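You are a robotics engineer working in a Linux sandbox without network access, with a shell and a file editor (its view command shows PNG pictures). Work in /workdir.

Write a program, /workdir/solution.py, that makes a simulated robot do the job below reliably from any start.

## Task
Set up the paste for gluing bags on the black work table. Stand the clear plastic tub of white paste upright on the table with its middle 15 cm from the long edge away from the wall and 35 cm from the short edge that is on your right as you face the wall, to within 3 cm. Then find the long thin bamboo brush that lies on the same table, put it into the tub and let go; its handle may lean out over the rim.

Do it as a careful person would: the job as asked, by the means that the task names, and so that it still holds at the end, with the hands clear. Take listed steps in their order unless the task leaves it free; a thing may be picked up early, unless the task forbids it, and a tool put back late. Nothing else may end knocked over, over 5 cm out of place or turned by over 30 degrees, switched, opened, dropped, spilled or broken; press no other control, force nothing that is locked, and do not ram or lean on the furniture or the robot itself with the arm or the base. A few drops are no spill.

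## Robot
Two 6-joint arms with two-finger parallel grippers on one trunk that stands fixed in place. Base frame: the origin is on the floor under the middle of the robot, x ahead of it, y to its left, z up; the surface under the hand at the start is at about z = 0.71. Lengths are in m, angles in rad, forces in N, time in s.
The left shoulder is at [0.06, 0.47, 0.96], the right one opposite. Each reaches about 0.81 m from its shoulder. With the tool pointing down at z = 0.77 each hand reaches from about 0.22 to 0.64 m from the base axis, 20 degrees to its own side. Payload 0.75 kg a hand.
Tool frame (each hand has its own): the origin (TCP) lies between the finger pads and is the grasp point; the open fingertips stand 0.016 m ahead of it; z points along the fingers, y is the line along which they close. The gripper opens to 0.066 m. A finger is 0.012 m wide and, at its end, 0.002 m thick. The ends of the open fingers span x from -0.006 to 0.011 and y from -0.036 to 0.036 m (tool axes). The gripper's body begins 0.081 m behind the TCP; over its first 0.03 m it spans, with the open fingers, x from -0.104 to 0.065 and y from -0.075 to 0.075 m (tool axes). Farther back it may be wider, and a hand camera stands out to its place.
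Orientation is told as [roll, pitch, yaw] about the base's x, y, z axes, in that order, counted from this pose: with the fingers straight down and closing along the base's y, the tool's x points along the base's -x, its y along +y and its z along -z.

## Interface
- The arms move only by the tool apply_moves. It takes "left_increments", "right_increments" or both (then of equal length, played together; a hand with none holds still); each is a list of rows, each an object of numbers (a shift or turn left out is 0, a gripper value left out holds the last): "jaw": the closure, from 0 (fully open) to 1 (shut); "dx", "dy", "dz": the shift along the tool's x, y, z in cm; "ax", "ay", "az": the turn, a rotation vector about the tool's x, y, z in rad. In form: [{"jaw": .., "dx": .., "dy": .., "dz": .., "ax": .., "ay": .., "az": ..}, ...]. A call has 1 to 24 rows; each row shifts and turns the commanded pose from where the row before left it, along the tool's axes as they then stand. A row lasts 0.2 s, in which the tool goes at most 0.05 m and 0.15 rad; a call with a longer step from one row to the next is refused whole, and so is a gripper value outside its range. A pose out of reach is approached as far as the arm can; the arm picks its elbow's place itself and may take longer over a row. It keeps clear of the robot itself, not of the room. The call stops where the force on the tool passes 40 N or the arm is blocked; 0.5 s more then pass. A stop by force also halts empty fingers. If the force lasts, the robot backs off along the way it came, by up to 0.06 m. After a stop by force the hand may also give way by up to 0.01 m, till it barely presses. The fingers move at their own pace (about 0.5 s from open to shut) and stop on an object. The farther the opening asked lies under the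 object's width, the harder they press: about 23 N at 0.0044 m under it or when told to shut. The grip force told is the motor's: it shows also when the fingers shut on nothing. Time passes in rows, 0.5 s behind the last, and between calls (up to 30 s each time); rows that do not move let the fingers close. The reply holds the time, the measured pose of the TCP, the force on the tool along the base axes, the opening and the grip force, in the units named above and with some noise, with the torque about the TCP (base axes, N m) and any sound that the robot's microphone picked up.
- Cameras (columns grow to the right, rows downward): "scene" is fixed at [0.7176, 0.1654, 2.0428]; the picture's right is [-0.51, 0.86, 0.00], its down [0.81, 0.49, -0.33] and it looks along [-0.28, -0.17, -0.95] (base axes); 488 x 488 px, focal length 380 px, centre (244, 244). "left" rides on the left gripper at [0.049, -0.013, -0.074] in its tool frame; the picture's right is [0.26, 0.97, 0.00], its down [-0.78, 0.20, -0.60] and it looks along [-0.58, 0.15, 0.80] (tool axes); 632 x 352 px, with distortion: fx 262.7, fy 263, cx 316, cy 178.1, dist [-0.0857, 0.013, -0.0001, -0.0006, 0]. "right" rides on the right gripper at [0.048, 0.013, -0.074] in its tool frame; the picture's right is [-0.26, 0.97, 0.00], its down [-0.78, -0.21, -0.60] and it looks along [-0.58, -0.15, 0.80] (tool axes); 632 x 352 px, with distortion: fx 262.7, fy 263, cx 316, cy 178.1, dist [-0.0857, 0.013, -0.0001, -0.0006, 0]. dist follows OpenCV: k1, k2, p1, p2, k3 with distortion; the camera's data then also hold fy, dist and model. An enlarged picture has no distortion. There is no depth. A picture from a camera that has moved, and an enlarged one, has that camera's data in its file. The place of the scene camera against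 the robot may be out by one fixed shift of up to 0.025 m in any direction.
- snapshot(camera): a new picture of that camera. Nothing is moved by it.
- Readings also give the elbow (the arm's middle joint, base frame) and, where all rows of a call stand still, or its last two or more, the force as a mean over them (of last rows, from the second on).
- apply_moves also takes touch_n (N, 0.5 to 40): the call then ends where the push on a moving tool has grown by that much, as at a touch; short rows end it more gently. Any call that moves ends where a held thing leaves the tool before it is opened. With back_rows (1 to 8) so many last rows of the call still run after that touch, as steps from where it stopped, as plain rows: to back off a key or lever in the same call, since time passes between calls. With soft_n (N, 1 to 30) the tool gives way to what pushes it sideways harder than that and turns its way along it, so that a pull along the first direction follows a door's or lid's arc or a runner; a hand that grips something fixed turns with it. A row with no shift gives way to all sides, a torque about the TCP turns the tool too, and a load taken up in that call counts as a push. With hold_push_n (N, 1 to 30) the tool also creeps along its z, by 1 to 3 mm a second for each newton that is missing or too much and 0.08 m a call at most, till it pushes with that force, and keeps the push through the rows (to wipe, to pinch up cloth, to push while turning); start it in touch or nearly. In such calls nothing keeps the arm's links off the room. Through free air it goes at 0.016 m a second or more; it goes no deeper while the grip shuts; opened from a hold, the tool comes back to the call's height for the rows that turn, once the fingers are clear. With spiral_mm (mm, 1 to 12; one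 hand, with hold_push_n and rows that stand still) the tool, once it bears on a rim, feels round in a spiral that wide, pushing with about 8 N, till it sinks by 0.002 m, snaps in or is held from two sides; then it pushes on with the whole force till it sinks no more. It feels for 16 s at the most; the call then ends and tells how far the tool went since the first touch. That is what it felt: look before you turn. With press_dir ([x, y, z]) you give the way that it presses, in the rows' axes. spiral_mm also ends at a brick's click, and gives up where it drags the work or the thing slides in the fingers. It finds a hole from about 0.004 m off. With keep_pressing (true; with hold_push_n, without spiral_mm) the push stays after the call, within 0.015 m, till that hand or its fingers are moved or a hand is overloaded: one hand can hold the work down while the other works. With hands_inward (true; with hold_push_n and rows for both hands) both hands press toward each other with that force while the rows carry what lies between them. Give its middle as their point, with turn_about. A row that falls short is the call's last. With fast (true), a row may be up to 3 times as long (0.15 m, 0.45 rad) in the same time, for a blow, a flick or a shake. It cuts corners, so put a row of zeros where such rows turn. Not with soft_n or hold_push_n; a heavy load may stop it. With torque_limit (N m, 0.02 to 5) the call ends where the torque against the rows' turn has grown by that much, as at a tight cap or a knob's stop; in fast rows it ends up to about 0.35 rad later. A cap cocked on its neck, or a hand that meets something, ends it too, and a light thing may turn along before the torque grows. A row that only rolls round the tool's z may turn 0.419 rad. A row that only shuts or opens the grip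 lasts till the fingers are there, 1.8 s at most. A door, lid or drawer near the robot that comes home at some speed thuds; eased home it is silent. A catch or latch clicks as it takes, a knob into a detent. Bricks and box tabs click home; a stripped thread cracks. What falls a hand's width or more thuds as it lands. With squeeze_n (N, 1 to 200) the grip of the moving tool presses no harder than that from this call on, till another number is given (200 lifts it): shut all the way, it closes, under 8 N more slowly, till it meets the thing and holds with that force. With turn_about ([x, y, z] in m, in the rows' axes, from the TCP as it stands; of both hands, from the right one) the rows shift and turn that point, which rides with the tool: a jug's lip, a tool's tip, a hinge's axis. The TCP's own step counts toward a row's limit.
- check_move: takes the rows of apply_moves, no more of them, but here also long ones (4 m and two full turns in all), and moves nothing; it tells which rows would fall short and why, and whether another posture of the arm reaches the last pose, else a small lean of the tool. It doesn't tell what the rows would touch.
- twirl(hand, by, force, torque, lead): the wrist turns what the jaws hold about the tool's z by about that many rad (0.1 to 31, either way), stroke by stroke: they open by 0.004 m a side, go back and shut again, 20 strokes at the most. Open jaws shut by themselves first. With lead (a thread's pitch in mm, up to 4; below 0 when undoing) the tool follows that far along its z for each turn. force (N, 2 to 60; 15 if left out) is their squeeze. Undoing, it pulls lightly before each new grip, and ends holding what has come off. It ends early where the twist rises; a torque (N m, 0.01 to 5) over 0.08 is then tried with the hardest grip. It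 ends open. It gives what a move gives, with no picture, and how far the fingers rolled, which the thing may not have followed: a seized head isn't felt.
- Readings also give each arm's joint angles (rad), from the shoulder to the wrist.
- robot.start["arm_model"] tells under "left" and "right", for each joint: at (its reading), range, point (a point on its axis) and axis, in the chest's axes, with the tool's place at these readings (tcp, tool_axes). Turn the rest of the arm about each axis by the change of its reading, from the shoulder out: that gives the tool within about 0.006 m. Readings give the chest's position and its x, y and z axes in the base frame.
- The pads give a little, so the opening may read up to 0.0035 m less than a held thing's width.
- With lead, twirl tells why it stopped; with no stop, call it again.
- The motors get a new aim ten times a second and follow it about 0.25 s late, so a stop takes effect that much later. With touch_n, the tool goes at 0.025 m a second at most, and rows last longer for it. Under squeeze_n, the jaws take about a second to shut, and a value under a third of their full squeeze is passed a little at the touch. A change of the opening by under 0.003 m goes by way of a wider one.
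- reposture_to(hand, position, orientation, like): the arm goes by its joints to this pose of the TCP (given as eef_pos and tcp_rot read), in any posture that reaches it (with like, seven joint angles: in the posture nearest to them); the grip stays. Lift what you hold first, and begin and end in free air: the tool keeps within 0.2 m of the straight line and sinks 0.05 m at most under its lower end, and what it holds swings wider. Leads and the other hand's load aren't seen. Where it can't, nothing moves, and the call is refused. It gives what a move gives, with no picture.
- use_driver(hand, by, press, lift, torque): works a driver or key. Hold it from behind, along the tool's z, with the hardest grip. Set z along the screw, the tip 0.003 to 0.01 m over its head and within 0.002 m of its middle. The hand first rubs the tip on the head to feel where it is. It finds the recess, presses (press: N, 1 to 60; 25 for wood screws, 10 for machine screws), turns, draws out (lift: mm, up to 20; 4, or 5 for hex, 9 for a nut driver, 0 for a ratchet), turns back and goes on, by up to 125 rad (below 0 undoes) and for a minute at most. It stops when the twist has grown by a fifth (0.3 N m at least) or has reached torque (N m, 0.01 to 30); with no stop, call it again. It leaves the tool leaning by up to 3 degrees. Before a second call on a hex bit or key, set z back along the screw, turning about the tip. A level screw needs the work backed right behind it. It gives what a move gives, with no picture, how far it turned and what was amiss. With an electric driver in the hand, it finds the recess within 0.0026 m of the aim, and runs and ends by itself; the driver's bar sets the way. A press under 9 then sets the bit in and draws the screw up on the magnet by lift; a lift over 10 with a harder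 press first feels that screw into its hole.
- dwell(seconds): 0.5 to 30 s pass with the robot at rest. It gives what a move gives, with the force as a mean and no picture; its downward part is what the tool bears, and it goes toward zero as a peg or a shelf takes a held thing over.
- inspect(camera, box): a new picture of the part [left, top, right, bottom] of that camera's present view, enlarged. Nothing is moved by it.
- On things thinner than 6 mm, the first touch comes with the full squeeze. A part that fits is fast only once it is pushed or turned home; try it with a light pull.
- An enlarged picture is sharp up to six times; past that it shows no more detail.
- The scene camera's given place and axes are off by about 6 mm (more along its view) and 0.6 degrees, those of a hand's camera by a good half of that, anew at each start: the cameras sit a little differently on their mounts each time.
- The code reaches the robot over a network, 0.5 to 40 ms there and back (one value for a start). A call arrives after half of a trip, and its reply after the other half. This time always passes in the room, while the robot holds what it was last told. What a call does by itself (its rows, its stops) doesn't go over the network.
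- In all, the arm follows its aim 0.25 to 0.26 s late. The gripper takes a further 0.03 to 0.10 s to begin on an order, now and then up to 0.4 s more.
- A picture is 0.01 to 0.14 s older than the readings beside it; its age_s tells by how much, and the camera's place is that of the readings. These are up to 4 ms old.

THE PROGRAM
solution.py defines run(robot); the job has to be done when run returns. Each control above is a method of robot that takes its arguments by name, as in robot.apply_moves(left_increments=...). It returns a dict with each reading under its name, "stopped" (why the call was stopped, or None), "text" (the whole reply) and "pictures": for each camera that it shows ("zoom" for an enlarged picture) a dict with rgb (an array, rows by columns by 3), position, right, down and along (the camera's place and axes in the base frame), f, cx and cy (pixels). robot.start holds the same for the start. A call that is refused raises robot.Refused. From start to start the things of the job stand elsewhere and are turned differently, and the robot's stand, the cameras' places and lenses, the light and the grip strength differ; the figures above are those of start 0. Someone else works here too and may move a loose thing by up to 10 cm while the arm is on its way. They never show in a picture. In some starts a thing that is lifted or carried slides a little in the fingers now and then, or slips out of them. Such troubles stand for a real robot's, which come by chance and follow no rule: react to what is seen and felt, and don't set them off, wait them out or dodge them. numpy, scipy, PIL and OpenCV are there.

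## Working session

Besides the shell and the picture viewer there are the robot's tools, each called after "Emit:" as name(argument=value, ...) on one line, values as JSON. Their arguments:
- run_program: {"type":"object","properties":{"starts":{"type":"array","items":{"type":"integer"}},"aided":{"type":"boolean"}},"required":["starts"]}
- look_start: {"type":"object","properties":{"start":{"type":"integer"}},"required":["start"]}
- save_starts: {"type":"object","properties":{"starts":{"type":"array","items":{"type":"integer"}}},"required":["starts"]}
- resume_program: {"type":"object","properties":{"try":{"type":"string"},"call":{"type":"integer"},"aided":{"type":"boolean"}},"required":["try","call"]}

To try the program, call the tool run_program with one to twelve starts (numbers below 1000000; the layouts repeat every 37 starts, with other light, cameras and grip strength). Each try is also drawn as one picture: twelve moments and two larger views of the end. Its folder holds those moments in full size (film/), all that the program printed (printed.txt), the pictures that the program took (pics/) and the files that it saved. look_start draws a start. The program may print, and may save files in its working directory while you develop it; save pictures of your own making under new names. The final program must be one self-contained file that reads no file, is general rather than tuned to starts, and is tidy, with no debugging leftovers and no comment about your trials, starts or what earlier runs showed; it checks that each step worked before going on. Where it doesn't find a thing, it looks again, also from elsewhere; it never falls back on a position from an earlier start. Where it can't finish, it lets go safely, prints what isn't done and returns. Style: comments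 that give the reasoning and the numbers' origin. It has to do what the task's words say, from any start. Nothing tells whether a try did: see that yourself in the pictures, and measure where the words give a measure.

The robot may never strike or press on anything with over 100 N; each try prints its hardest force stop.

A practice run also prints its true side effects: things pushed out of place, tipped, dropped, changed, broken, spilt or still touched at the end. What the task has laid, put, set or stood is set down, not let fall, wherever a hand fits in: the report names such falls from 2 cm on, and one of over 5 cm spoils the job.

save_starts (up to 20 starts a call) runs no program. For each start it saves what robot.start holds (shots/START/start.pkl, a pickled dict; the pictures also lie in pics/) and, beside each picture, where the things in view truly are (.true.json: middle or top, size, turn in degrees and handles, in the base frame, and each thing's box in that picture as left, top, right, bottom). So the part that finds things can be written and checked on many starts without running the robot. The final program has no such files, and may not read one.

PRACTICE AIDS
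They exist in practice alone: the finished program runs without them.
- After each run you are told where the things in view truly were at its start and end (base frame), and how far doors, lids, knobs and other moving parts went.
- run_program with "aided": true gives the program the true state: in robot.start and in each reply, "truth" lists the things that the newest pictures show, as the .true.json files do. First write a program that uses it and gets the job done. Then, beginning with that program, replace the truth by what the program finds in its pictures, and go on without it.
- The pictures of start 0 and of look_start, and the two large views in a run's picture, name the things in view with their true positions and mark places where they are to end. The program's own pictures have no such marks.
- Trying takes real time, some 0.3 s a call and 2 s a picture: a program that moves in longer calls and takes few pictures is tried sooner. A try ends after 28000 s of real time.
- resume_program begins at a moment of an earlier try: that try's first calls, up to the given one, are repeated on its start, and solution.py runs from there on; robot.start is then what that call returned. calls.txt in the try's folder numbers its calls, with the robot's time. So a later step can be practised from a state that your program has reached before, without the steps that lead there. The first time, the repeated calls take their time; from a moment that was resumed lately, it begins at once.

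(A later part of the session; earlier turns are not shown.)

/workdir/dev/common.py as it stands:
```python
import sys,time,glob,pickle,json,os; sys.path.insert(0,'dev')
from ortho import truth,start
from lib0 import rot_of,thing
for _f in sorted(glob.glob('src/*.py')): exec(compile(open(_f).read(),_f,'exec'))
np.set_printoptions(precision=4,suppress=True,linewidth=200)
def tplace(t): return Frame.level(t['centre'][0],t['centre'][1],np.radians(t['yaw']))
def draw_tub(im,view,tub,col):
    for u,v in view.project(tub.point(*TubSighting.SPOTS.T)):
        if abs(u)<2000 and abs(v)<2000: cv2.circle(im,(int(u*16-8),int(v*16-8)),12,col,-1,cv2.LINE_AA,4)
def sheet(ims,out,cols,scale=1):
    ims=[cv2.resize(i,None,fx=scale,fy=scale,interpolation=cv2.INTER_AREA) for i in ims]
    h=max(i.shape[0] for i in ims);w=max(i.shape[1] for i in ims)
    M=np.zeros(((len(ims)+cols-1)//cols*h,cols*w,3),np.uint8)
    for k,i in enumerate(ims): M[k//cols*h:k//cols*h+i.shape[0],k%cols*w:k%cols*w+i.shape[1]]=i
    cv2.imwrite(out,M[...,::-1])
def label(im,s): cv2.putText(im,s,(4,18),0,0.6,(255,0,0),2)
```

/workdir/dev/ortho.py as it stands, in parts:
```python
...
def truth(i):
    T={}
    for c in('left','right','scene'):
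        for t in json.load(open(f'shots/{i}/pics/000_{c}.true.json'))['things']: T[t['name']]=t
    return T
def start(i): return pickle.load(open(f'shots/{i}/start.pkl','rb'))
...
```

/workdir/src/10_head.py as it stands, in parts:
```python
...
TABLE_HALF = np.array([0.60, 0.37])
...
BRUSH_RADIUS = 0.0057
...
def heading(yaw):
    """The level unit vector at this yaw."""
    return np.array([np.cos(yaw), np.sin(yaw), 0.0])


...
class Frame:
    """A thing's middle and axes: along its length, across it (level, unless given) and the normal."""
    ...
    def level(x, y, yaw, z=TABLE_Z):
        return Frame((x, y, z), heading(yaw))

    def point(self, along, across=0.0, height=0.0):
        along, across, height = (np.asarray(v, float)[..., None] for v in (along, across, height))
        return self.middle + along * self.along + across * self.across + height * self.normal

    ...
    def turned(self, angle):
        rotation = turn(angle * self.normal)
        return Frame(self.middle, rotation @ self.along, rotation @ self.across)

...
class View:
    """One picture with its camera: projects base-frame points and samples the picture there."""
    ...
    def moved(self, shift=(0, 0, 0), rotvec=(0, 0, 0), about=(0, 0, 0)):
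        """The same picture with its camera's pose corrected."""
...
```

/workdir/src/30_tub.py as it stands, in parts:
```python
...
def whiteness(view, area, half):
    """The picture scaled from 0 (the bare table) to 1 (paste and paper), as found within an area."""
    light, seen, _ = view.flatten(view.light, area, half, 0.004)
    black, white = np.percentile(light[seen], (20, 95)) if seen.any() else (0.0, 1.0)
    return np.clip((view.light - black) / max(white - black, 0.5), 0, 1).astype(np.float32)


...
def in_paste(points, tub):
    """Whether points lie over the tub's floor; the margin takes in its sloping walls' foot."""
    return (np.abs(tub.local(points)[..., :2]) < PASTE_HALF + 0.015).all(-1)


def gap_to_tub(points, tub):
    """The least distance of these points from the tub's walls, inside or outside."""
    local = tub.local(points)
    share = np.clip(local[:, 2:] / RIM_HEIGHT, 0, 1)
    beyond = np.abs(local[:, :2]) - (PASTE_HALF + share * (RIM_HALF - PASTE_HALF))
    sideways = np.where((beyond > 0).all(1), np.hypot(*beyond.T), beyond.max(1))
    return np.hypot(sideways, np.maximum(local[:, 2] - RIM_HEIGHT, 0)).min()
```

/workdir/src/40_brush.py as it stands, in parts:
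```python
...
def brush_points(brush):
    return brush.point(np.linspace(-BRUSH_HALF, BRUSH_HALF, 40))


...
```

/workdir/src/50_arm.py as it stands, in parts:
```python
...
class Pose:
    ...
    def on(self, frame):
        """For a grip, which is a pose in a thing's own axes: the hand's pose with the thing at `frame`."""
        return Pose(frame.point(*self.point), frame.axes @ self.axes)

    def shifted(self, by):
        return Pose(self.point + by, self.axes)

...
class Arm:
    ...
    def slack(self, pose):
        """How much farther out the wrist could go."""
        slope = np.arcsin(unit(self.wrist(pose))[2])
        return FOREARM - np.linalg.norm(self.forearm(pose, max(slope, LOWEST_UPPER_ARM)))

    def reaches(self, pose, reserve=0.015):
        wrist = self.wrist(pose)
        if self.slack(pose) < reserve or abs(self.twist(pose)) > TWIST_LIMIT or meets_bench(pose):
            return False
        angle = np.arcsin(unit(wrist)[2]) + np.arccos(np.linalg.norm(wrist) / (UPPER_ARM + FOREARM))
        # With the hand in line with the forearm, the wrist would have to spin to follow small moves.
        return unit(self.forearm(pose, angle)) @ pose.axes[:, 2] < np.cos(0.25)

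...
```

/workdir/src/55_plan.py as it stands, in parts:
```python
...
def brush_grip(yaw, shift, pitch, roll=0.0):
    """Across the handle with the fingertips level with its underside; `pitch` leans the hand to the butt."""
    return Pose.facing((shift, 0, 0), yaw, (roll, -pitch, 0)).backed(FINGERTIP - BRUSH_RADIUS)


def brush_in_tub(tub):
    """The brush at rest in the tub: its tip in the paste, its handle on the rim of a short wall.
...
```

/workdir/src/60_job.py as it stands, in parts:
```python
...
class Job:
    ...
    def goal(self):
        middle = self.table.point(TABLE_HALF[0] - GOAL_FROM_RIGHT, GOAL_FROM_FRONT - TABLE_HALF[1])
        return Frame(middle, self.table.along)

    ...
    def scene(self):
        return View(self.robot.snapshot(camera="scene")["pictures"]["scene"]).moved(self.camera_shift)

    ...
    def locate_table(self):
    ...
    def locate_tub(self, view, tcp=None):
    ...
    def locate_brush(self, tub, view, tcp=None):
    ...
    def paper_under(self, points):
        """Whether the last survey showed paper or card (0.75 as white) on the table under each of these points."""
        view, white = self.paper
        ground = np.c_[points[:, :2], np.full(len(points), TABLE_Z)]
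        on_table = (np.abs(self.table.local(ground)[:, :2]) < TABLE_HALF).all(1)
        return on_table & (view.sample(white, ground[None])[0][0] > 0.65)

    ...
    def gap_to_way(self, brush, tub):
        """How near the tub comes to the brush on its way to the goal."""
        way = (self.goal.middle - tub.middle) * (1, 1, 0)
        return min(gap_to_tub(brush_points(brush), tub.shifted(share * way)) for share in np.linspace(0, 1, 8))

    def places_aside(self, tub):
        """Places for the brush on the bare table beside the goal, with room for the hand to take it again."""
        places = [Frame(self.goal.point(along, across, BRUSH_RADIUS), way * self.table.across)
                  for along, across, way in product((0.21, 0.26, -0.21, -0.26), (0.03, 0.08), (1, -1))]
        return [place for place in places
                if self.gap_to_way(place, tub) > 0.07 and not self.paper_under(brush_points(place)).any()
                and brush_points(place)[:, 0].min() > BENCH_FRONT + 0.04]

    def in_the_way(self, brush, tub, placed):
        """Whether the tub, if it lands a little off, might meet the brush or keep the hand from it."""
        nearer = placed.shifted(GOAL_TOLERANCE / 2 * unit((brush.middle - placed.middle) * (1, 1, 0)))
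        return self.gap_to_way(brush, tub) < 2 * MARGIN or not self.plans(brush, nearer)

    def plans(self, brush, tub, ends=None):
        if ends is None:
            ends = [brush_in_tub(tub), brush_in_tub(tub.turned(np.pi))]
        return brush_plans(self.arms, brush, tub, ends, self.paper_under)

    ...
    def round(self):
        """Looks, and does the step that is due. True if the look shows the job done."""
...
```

```bash
cd /workdir; cat dev/spy.py; cat /tmp/f.py; cat dev/t_plan.py; ls runs/015_start47 runs/015_start47/*/ | head -80
```

```text
# ---- development only: logs every call beside the truth ----
import pickle as _pickle, traceback as _tb
np.set_printoptions(precision=4, suppress=True, linewidth=200)
_run = run
class _Spy:
    def __init__(s, robot):
        s._r, s.start, s.Refused, s.log = robot, robot.start, robot.Refused, []
        s.note('start', {}, robot.start)
    def note(s, name, kw, r):
        s.log.append((name, kw, dict(r)))
        t = {x['name']: x for x in r.get('truth', []) or []}
        out = f"#{len(s.log)-1} {name[:5]}"
        if name == 'apply_moves':
            h = 'left' if 'left_increments' in kw else 'right'
            out += f" t={r['clock']} {h[0]} {r[h+'_eef_pos']} o={r[h+'_opening']} F={r[h+'_ft_force']}"
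            if 'hold_push_n' in kw: out += ' push'
            if r['stopped']: out += f" STOP {r['stopped']}"
            extra = [k for k in r if not k.startswith(('left', 'right', 'chest')) and k not in ('clock', 'text', 'truth', 'pictures', 'stopped')]
            for k in extra: out += f" [{k}: {r[k]}]"
        elif name == 'check_move': out += ' ' + r['text'][:150]
        elif name == 'snapshot': out += ' ' + kw['camera']
        for k, n in (('clear paste tub', 'T'), ('bamboo paste brush', 'B')):
            if k in t:
                v = f" | {n} {t[k]['centre']} y{t[k]['yaw']:.0f} t{t[k]['tilt']} z{t[k]['foot_top_z'][0]}"
                if s.__dict__.get(n) != v: out += v
                s.__dict__[n] = v
        print(out)
    def __getattr__(s, name):
        f = getattr(s._r, name)
        def call(**kw):
            r = f(**kw); s.note(name, kw, r); return r
        return call
def _wrap(name):
    f = getattr(Job, name)
    def g(self, arm, guess, window, tilt):
        r = f(self, arm, guess, window, tilt)
        print('   ', name, (guess.local(r[0].middle) * 1000).round(0), 'yaw', round(np.degrees(wrap(r[0].yaw - guess.yaw)), 1), 'tilt', np.degrees(r[1][:2]).round(1), 'at', r[0].middle)
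        return r
    setattr(Job, name, g)
_wrap('see_tub'); _wrap('see_brush')
_sv = Job.survey
def _survey(self):
    t, b = _sv(self)
    print('    survey tub', t.middle, round(np.degrees(t.yaw)), 'off', (self.goal.local(t.middle)[:2] * 1000).round(0), 'brush', b and (b.middle, round(np.degrees(b.yaw)), round(np.degrees(b.slope))))
    return t, b
Job.survey = _survey
ROUNDS = 7
def run(robot):
    spy = _Spy(robot)
    import builtins, sys, io
    buf = io.StringIO(); old = sys.stdout; sys.stdout = buf
    try:
        _run(spy)
    except Exception:
        print(_tb.format_exc()); buf.write('CRASH\n')
    finally:
        sys.stdout = old
        open('trace.txt', 'w').write(buf.getvalue())
        _pickle.dump(spy.log, open('log.pkl', 'wb'))
        print('\n'.join(l[:110] for l in buf.getvalue().splitlines() if l[0] not in '# '))

_state = {}
_goal = Job.goal.fget
_sv2 = Job.survey
def _s2(self):
    t, b = _sv2(self)
    if 'shift' not in _state:
        g = _goal(self); pts = brush_points(b)
        near = pts[np.argmin(np.linalg.norm(pts - g.middle, axis=1))]
        u = unit((near - g.middle) * (1, 1, 0))
        k = next(k for k in np.arange(-0.1, 0.4, 0.002) if gap_to_tub(pts, Frame(g.middle + k * u, t.along)) < 0.02)
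        _state['shift'] = k * u; print('FAULT goal', k * u)
    return t, b
Job.survey = _s2
Job.goal = property(lambda self: _goal(self).shifted(_state.get('shift', 0)))
Job.in_the_way = lambda *a: False
_wo = way_out
def way_out(b, t):
    r = _wo(b, t); print('way out', r); return r
ROUNDS = 9
exec(open('dev/common.py').read())
class R:
    pass
for i in range(37):
    s=start(i);T=truth(i);tb=T['black work table'];r=R();r.start=s
    j=Job(r);j.table=Frame.level(*tb['top'][:2],np.radians(tb['yaw']))
    C=pickle.load(open('dev/tables.pkl','rb'));m,yaw,dz=C[i]
    v=View(s['pictures']['scene']).moved(np.r_[(j.table.middle-m)[:2],dz]);j.paper=v,whiteness(v,j.table,TABLE_HALF)
    tub=tplace(T['clear paste tub']);b=T['bamboo paste brush'];brush=Frame(b['centre'],heading(np.radians(b['yaw'])))
    t0=time.time()
    P=tub_plans(j.arms,tub,brush,j.goal)
    a,g=P[0];e=farthest_leg(a,g,tub,j.goal)
    out=f"{i:2d} {a.side[0]} left {np.linalg.norm(e.middle-j.goal.middle):.3f} |"
    placed=tub.shifted(j.goal.middle-tub.middle)
    P=j.plans(brush,placed);out+=f" y{np.degrees(tub.yaw):.0f} gap {j.gap_to_way(brush,tub):.3f} A{len(j.places_aside(tub))}/{len(j.places_aside(placed))}"
    if j.in_the_way(brush,tub,placed):
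        P=j.plans(brush,tub,j.places_aside(tub));out+=f' ASIDE {len(P)} {P[0][3].middle[:2].round(2)} {len(j.plans(P[0][3],placed))}'
    if P:
        a,tk,ly,end=P[0];l,y=tk.lean_and_yaw()
        out+=f" {a.side[0]} yaw{np.degrees(y):4.0f} sh {(tk.point+tk.axes[:,2]*0.0103)[0]:.2f} p{-np.degrees(l[1]):3.0f} r{np.degrees(l[0]):3.0f} slack {a.slack(tk.on(brush)):.3f} {a.slack(brush_look(tk.on(brush),brush)):.3f} {a.slack(ly.on(end)):.3f} tw {a.twist(tk.on(brush)):.1f} {a.twist(ly.on(end)):.1f} end{np.degrees(end.yaw):4.0f} n{len(P)}"
    print(out,round(time.time()-t0,1))
runs/015_start47:
calls.txt
film
film.png
log.pkl
pics
printed.txt
solution.py
trace.txt

runs/015_start47/film/:
00_0s.png
01_6s.png
02_13s.png
03_27s.png
04_34s.png
05_45s.png
06_45s.png
07_50s.png
08_53s.png
09_58s.png
10_60s.png
11_65s.png

runs/015_start47/pics/:
000_left.json
000_left.png
000_right.json
000_right.png
000_scene.json
000_scene.png
003_scene.json
003_scene.png
004_scene.json
004_scene.png
005_zoom.json
005_zoom.png
006_zoom.json
006_zoom.png
010_left.json
010_left.png
012_left.json
012_left.png
016_left.json
016_left.png
033_scene.json
033_scene.png
034_zoom.json
034_zoom.png
035_zoom.json
035_zoom.png
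036_scene.json
036_scene.png
037_zoom.json
037_zoom.png
038_zoom.json
038_zoom.png
039_scene.json
039_scene.png
040_zoom.json
040_zoom.png
041_zoom.json
041_zoom.png
042_scene.json
042_scene.png
043_zoom.json
043_zoom.png
044_zoom.json
044_zoom.png
045_scene.json
045_scene.png
046_zoom.json
046_zoom.png
047_zoom.json
047_zoom.png
048_scene.json
048_scene.png
049_zoom.json
049_zoom.png
050_zoom.json
```

```bash
cd /workdir; cat dev/common.py; cat > dev/t_dead.py <<'EOF'
exec(open('dev/common.py').read())
class R:
    def __init__(s,L): s.L=L;s.start=L[0][2]
    def snapshot(s,camera): return s.L[s.c][2]
    def inspect(s,camera,box):
        s.k+=1; return s.L[s.c+s.k][2]
L=pickle.load(open('runs/015_start47/log.pkl','rb'));r=R(L);job=Job(r)
r.c=3;r.k=0;job.locate_table()
r.c=27
sh=np.array([0.0234,0.0093,0]);job.camera_shift+=sh;job.table=job.table.shifted(sh)
v=job.scene();job.paper=v,whiteness(v,job.table,TABLE_HALF)
tub=job.locate_tub(v);brush=job.locate_brush(tub,v)
print(tub.middle,brush.middle,job.goal.middle,job.table.along)
print('plans',len(job.plans(brush,tub)))
for d in (0.05,0.1,-0.1):
  for ax in (job.table.along,job.table.across):
    away=tub.shifted(d*ax)
    print(d,ax.round(2),'gap',gap_to_tub(brush_points(brush),away).round(3),len(job.places_aside(away)),len(job.plans(brush,away,job.places_aside(away))),len(job.plans(brush,away)))
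places = [Frame(job.goal.point(along, across, BRUSH_RADIUS), way * job.table.across)
                  for along, across, way in product((0.21, 0.26, -0.21, -0.26), (0.03, 0.08), (1,))]
for p in places: print(p.middle.round(3), job.gap_to_way(p,tub).round(3), job.paper_under(brush_points(p)).sum(), brush_points(p)[:,0].min().round(3))
EOF
python3 dev/t_dead.py
```

```text
import sys,time,glob,pickle,json,os; sys.path.insert(0,'dev')
from ortho import truth,start
from lib0 import rot_of,thing
for _f in sorted(glob.glob('src/*.py')): exec(compile(open(_f).read(),_f,'exec'))
np.set_printoptions(precision=4,suppress=True,linewidth=200)
def tplace(t): return Frame.level(t['centre'][0],t['centre'][1],np.radians(t['yaw']))
def draw_tub(im,view,tub,col):
    for u,v in view.project(tub.point(*TubSighting.SPOTS.T)):
        if abs(u)<2000 and abs(v)<2000: cv2.circle(im,(int(u*16-8),int(v*16-8)),12,col,-1,cv2.LINE_AA,4)
def sheet(ims,out,cols,scale=1):
    ims=[cv2.resize(i,None,fx=scale,fy=scale,interpolation=cv2.INTER_AREA) for i in ims]
    h=max(i.shape[0] for i in ims);w=max(i.shape[1] for i in ims)
    M=np.zeros(((len(ims)+cols-1)//cols*h,cols*w,3),np.uint8)
    for k,i in enumerate(ims): M[k//cols*h:k//cols*h+i.shape[0],k%cols*w:k%cols*w+i.shape[1]]=i
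    cv2.imwrite(out,M[...,::-1])
def label(im,s): cv2.putText(im,s,(4,18),0,0.6,(255,0,0),2)
[ 0.3797 -0.1216  0.71  ] [ 0.3239 -0.1973  0.7157] [ 0.4285 -0.0616  0.71  ] [-0.7035 -0.7107  0.    ]
plans 0
0.05 [-0.7  -0.71  0.  ] gap 0.001 0 0 5
0.05 [ 0.71 -0.7   0.  ] gap 0.017 0 0 0
0.1 [-0.7  -0.71  0.  ] gap 0.001 0 0 20
0.1 [ 0.71 -0.7   0.  ] gap 0.017 0 0 5
-0.1 [-0.7  -0.71  0.  ] gap 0.116 0 0 26
-0.1 [ 0.71 -0.7   0.  ] gap 0.016 0 0 31
[ 0.302 -0.232  0.716] 0.057 1 0.21
[ 0.338 -0.267  0.716] 0.057 1 0.245
[ 0.267 -0.267  0.716] 0.107 0 0.175
[ 0.302 -0.303  0.716] 0.106 0 0.21
[0.598 0.067 0.716] 0.133 10 0.505
[0.633 0.031 0.716] 0.133 18 0.541
[0.633 0.102 0.716] 0.183 8 0.54
[0.668 0.067 0.716] 0.183 16 0.576
```

View /workdir/runs/015_start47/pics/033_scene.png

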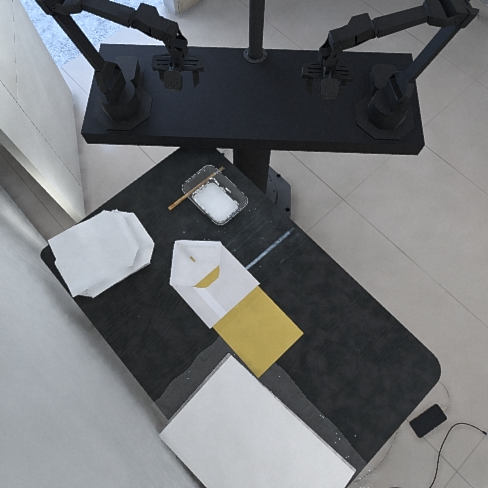

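```bash
cd /workdir; cat dev/mover.py; cat > dev/t_moved.py <<'EOF'
exec(open('dev/common.py').read())
from multiprocessing import Pool
class R:
    pass
def one(i):
    s=start(i);T=truth(i);tb=T['black work table'];r=R();r.start=s
    j=Job(r);j.table=Frame.level(*tb['top'][:2],np.radians(tb['yaw']))
    if j.table.across@j.table.middle<0: j.table=j.table.turned(np.pi)
    C=pickle.load(open('dev/tables.pkl','rb'));m,yaw,dz=C[i]
    v=View(s['pictures']['scene']).moved(np.r_[(j.table.middle-m)[:2],dz])
    j.note_paper(v) if hasattr(j,'note_paper') else setattr(j,'paper',(v,whiteness(v,j.table,TABLE_HALF)))
    tub=tplace(T['clear paste tub']);b=T['bamboo paste brush'];brush=Frame(b['centre'],heading(np.radians(b['yaw'])))
    placed=tub.shifted(j.goal.middle-tub.middle)
    out=f"{i:2d} A{len(j.places_aside(tub))}/{len(j.places_aside(placed))} "
    if j.in_the_way(brush,tub,placed):
        P=j.plans(brush,tub,j.places_aside(tub));out+=f'ASIDE{len(P)} '
        if P: brush=P[0][3]
    for d in (0.05,0.1):
        for a in np.radians(np.arange(0,360,30)):
            bb=brush.shifted(d*heading(a))
            if gap_to_tub(brush_points(bb),placed)<0.008 or in_paste(brush_points(bb),placed).any(): out+='t';continue
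            if j.plans(bb,placed): out+='.';continue
            if hasattr(j,'room_for'): ok=j.room_for(bb,placed)
            else:
                away = placed.shifted(0.1 * np.sign((placed.middle - bb.middle) @ j.table.along) * j.table.along)
                ok=j.plans(bb,away,j.places_aside(away))
            out+='a' if ok else ('X' if j.plans(bb,tub.shifted((5,5,0)),[brush_in_tub(placed),brush_in_tub(placed.turned(np.pi))]) else 'R')
        out+=' '
    return out
with Pool(8) as p:
    for o in p.map(one,range(37)): print(o)
EOF
nproc; time python3 dev/t_moved.py
```

```text
exec(open('dev/common.py').read())
import re
for d in sorted(glob.glob('runs/0*_start*')):
    if not os.path.exists(d+'/trace.txt'): continue
    prev={}
    for l in open(d+'/trace.txt'):
        m=re.search(r' o=([0-9.]+)',l)
        for k,x,y,z,yaw in re.findall(r'\| ([BT]) \[([-0-9.]+), ([-0-9.]+), ([-0-9.]+)\] y(-?\d+)',l):
            p=np.array([float(x),float(y),float(z)])
            if k in prev and abs(p[2]-prev[k][2])<0.003 and p[2]<0.75 and m and float(m.group(1))>0.032 and np.linalg.norm(p-prev[k])>0.02:
                v=p-prev[k];print(d[5:],k,prev[k][:2],'->',p[:2],'len %.0f dir %.0f rel %.0f'%(1000*np.linalg.norm(v),np.degrees(np.arctan2(v[1],v[0])),np.degrees(wrap(np.arctan2(v[1],v[0])-np.radians(float(yaw)),np.pi))))
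            prev[k]=p
2
 0 A4/4 ............ ............ 
 1 A8/8 ASIDE82 ............ ............ 
 2 A4/4 ............ ...aa....... 
 3 A6/6 ............ .R..attt.... 
 4 A2/2 ............ ....tt...... 
 5 A0/0 ............ ............ 
 6 A6/6 ............ RRR..ttt.... 
 7 A0/0 ...tt....... ...ttt...... 
 8 A8/8 ..aaa....... ..ttta...... 
 9 A8/8 ...aaa...... ..ttta...... 
10 A2/2 aaaa........ .tta.aR..... 
11 A8/8 ............ RR.......... 
12 A4/4 ............ ....a....... 
13 A4/4 ............ ............ 
14 A8/8 ............ ............ 
15 A8/8 ............ ............ 
16 A4/4 ............ ............ 
17 A6/6 ............ RR...tt..... 
18 A6/6 ............ .....tt..... 
19 A8/8 ............ ............ 
20 A4/4 ............ ............ 
21 A4/4 ............ ............ 
22 A6/6 ............ ............ 
23 A2/2 ..ttt....... ...ttt...... 
24 A4/4 ............ ............ 
25 A0/0 ............ ....XXt..... 
26 A4/4 ............ RR.......... 
27 A8/8 ............ RRttta...... 
28 A4/8 ............ ............ 
29 A4/4 ............ ..aaa....... 
30 A0/0 ............ R...X.t..... 
31 A4/4 ............ ............ 
32 A0/0 ............ ............ 
33 A6/6 ............ ............ 
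34 A8/8 ...a........ ..ataa...... 
35 A4/4 ............ ....a....... 
36 A8/8 ...aa....... ...tta...... 
real	0m20.107s
user	0m35.544s
sys	0m0.318s
```

```bash
cd /workdir; python3 dev/mover.py
```

```text
007_start11 B [ 0.556 -0.314] -> [ 0.529 -0.32 ] len 28 dir -167 rel -67
008_start3 B [ 0.413 -0.357] -> [ 0.385 -0.395] len 47 dir -126 rel 54
008_start3 B [ 0.385 -0.395] -> [ 0.367 -0.419] len 30 dir -127 rel 53
008_start8 B [ 0.429 -0.261] -> [ 0.516 -0.244] len 89 dir 11 rel 16
009_start19 B [ 0.535 -0.369] -> [ 0.568 -0.33 ] len 51 dir 50 rel 44
010_start20 B [ 0.396 -0.412] -> [ 0.446 -0.383] len 58 dir 30 rel 72
010_start21 B [ 0.512 -0.354] -> [ 0.509 -0.333] len 21 dir 98 rel 86
010_start27 B [ 0.532 -0.224] -> [ 0.54  -0.289] len 65 dir -83 rel 83
011_start21 B [ 0.565 -0.378] -> [ 0.589 -0.359] len 31 dir 38 rel 15
011_start31 B [ 0.488 -0.313] -> [ 0.501 -0.271] len 44 dir 73 rel 60
011_start34 B [ 0.411 -0.3  ] -> [ 0.393 -0.364] len 66 dir -106 rel 65
011_start38 B [ 0.476 -0.198] -> [ 0.508 -0.207] len 33 dir -16 rel -11
012_start44 B [ 0.457 -0.388] -> [ 0.399 -0.365] len 62 dir 158 rel 54
014_start55 B [ 0.556 -0.299] -> [ 0.476 -0.308] len 81 dir -174 rel 77
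014_start62 B [ 0.459 -0.189] -> [ 0.414 -0.207] len 48 dir -158 rel -64
014_start62 B [ 0.412 -0.208] -> [ 0.385 -0.217] len 28 dir -162 rel -60
015_start44 B [ 0.5  -0.39] -> [ 0.574 -0.368] len 77 dir 17 rel -84
```

```bash
cd /workdir; cat > dev/t_far.py <<'EOF'
exec(open('dev/common.py').read())
class R:
    pass
for i,angs in ((3,[30]),(6,[0,30,60]),(10,[180]),(11,[0,30]),(17,[0,30]),(26,[0,30]),(27,[0,30]),(30,[0])):
    s=start(i);T=truth(i);tb=T['black work table'];r=R();r.start=s
    j=Job(r)
    b=T['bamboo paste brush'];brush=Frame(b['centre'],heading(np.radians(b['yaw'])))
    for a in angs:
        bb=brush.shifted(0.1*heading(np.radians(a)))
        best=[]
        for arm,yaw,shift,pitch,roll in product(j.arms,(0,np.pi),(0.015,-0.005,0.035,0.06,-0.04,-0.07),np.radians((10,0,20,-15,-30,35)),np.radians((0,-10,10,-20,20,-30,30,-40,40))):
            g=brush_grip(yaw,shift,pitch,roll).on(bb)
            if arm.reaches(g): best.append((round(20*abs(shift-0.015)+2*abs(pitch-0.17)+8*roll**2,2),arm.side[0],round(yaw),shift,round(np.degrees(pitch)),round(np.degrees(roll)),round(arm.slack(g),3)))
        print(i,a,bb.middle[:2],round(b['yaw']),len(best),sorted(best)[:3])
EOF
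python3 dev/t_far.py
```

```text
3 30 [ 0.6426 -0.181 ] 111 86 [(np.float64(2.2), 'r', 0, 0.015, 10, -30, np.float64(0.033)), (np.float64(2.2), 'r', 3, 0.015, 10, -30, np.float64(0.033)), (np.float64(2.53), 'r', 0, 0.015, 0, -30, np.float64(0.031))]
6 0 [ 0.664 -0.216] 109 86 [(np.float64(2.2), 'r', 0, 0.015, 10, -30, np.float64(0.028)), (np.float64(2.2), 'r', 3, 0.015, 10, -30, np.float64(0.028)), (np.float64(2.53), 'r', 0, 0.015, 0, -30, np.float64(0.028))]
6 30 [ 0.6506 -0.166 ] 109 70 [(np.float64(2.2), 'r', 0, 0.015, 10, -30, np.float64(0.021)), (np.float64(2.2), 'r', 3, 0.015, 10, -30, np.float64(0.021)), (np.float64(2.53), 'r', 0, 0.015, 0, -30, np.float64(0.017))]
6 60 [ 0.614  -0.1294] 109 96 [(np.float64(2.08), 'r', 0, -0.04, 10, -20, np.float64(0.018)), (np.float64(2.08), 'r', 3, -0.04, 10, -20, np.float64(0.018)), (np.float64(2.2), 'r', 0, 0.015, 10, -30, np.float64(0.034))]
10 180 [ 0.211 -0.195] 134 92 [(np.float64(1.35), 'r', 3, -0.04, 10, 10, np.float64(0.206)), (np.float64(1.46), 'r', 3, -0.04, 20, 0, np.float64(0.206)), (np.float64(1.7), 'r', 0, -0.04, 20, 10, np.float64(0.197))]
11 0 [ 0.703 -0.303] 91 64 [(np.float64(2.2), 'r', 0, 0.015, 10, -30, np.float64(0.021)), (np.float64(2.2), 'r', 3, 0.015, 10, -30, np.float64(0.021)), (np.float64(2.55), 'r', 0, 0.015, 20, -30, np.float64(0.022))]
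11 30 [ 0.6896 -0.253 ] 91 66 [(np.float64(2.2), 'r', 0, 0.015, 10, -30, np.float64(0.019)), (np.float64(2.2), 'r', 3, 0.015, 10, -30, np.float64(0.019)), (np.float64(2.55), 'r', 0, 0.015, 20, -30, np.float64(0.023))]
17 0 [ 0.674 -0.266] 113 102 [(np.float64(2.2), 'r', 0, 0.015, 10, -30, np.float64(0.033)), (np.float64(2.2), 'r', 3, 0.015, 10, -30, np.float64(0.033)), (np.float64(2.53), 'r', 0, 0.015, 0, -30, np.float64(0.038))]
17 30 [ 0.6606 -0.216 ] 113 96 [(np.float64(2.2), 'r', 0, 0.015, 10, -30, np.float64(0.03)), (np.float64(2.2), 'r', 3, 0.015, 10, -30, np.float64(0.03)), (np.float64(2.53), 'r', 0, 0.015, 0, -30, np.float64(0.032))]
26 0 [ 0.692 -0.257] 94 60 [(np.float64(2.2), 'r', 0, 0.015, 10, -30, np.float64(0.019)), (np.float64(2.2), 'r', 3, 0.015, 10, -30, np.float64(0.019)), (np.float64(2.55), 'r', 0, 0.015, 20, -30, np.float64(0.021))]
26 30 [ 0.6786 -0.207 ] 94 50 [(np.float64(2.55), 'r', 0, 0.015, 20, -30, np.float64(0.018)), (np.float64(2.55), 'r', 3, 0.015, 20, -30, np.float64(0.018)), (np.float64(2.6), 'r', 0, -0.005, 10, -30, np.float64(0.019))]
27 0 [ 0.629 -0.194] -171 61 [(np.float64(0.86), 'r', 3, 0.015, -15, 0, np.float64(0.022)), (np.float64(1.11), 'r', 3, 0.015, -15, -10, np.float64(0.03)), (np.float64(1.24), 'r', 3, 0.06, 0, 0, np.float64(0.015))]
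27 30 [ 0.6156 -0.144 ] -171 50 [(np.float64(1.11), 'r', 3, 0.015, -15, -10, np.float64(0.02)), (np.float64(1.26), 'r', 3, 0.035, -15, 0, np.float64(0.026)), (np.float64(1.39), 'r', 0, 0.015, -30, 0, np.float64(0.044))]
30 0 [ 0.695 -0.323] 91 92 [(np.float64(2.08), 'r', 0, -0.04, 10, -20, np.float64(0.016)), (np.float64(2.08), 'r', 3, -0.04, 10, -20, np.float64(0.016)), (np.float64(2.2), 'r', 0, 0.015, 10, -30, np.float64(0.032))]
```

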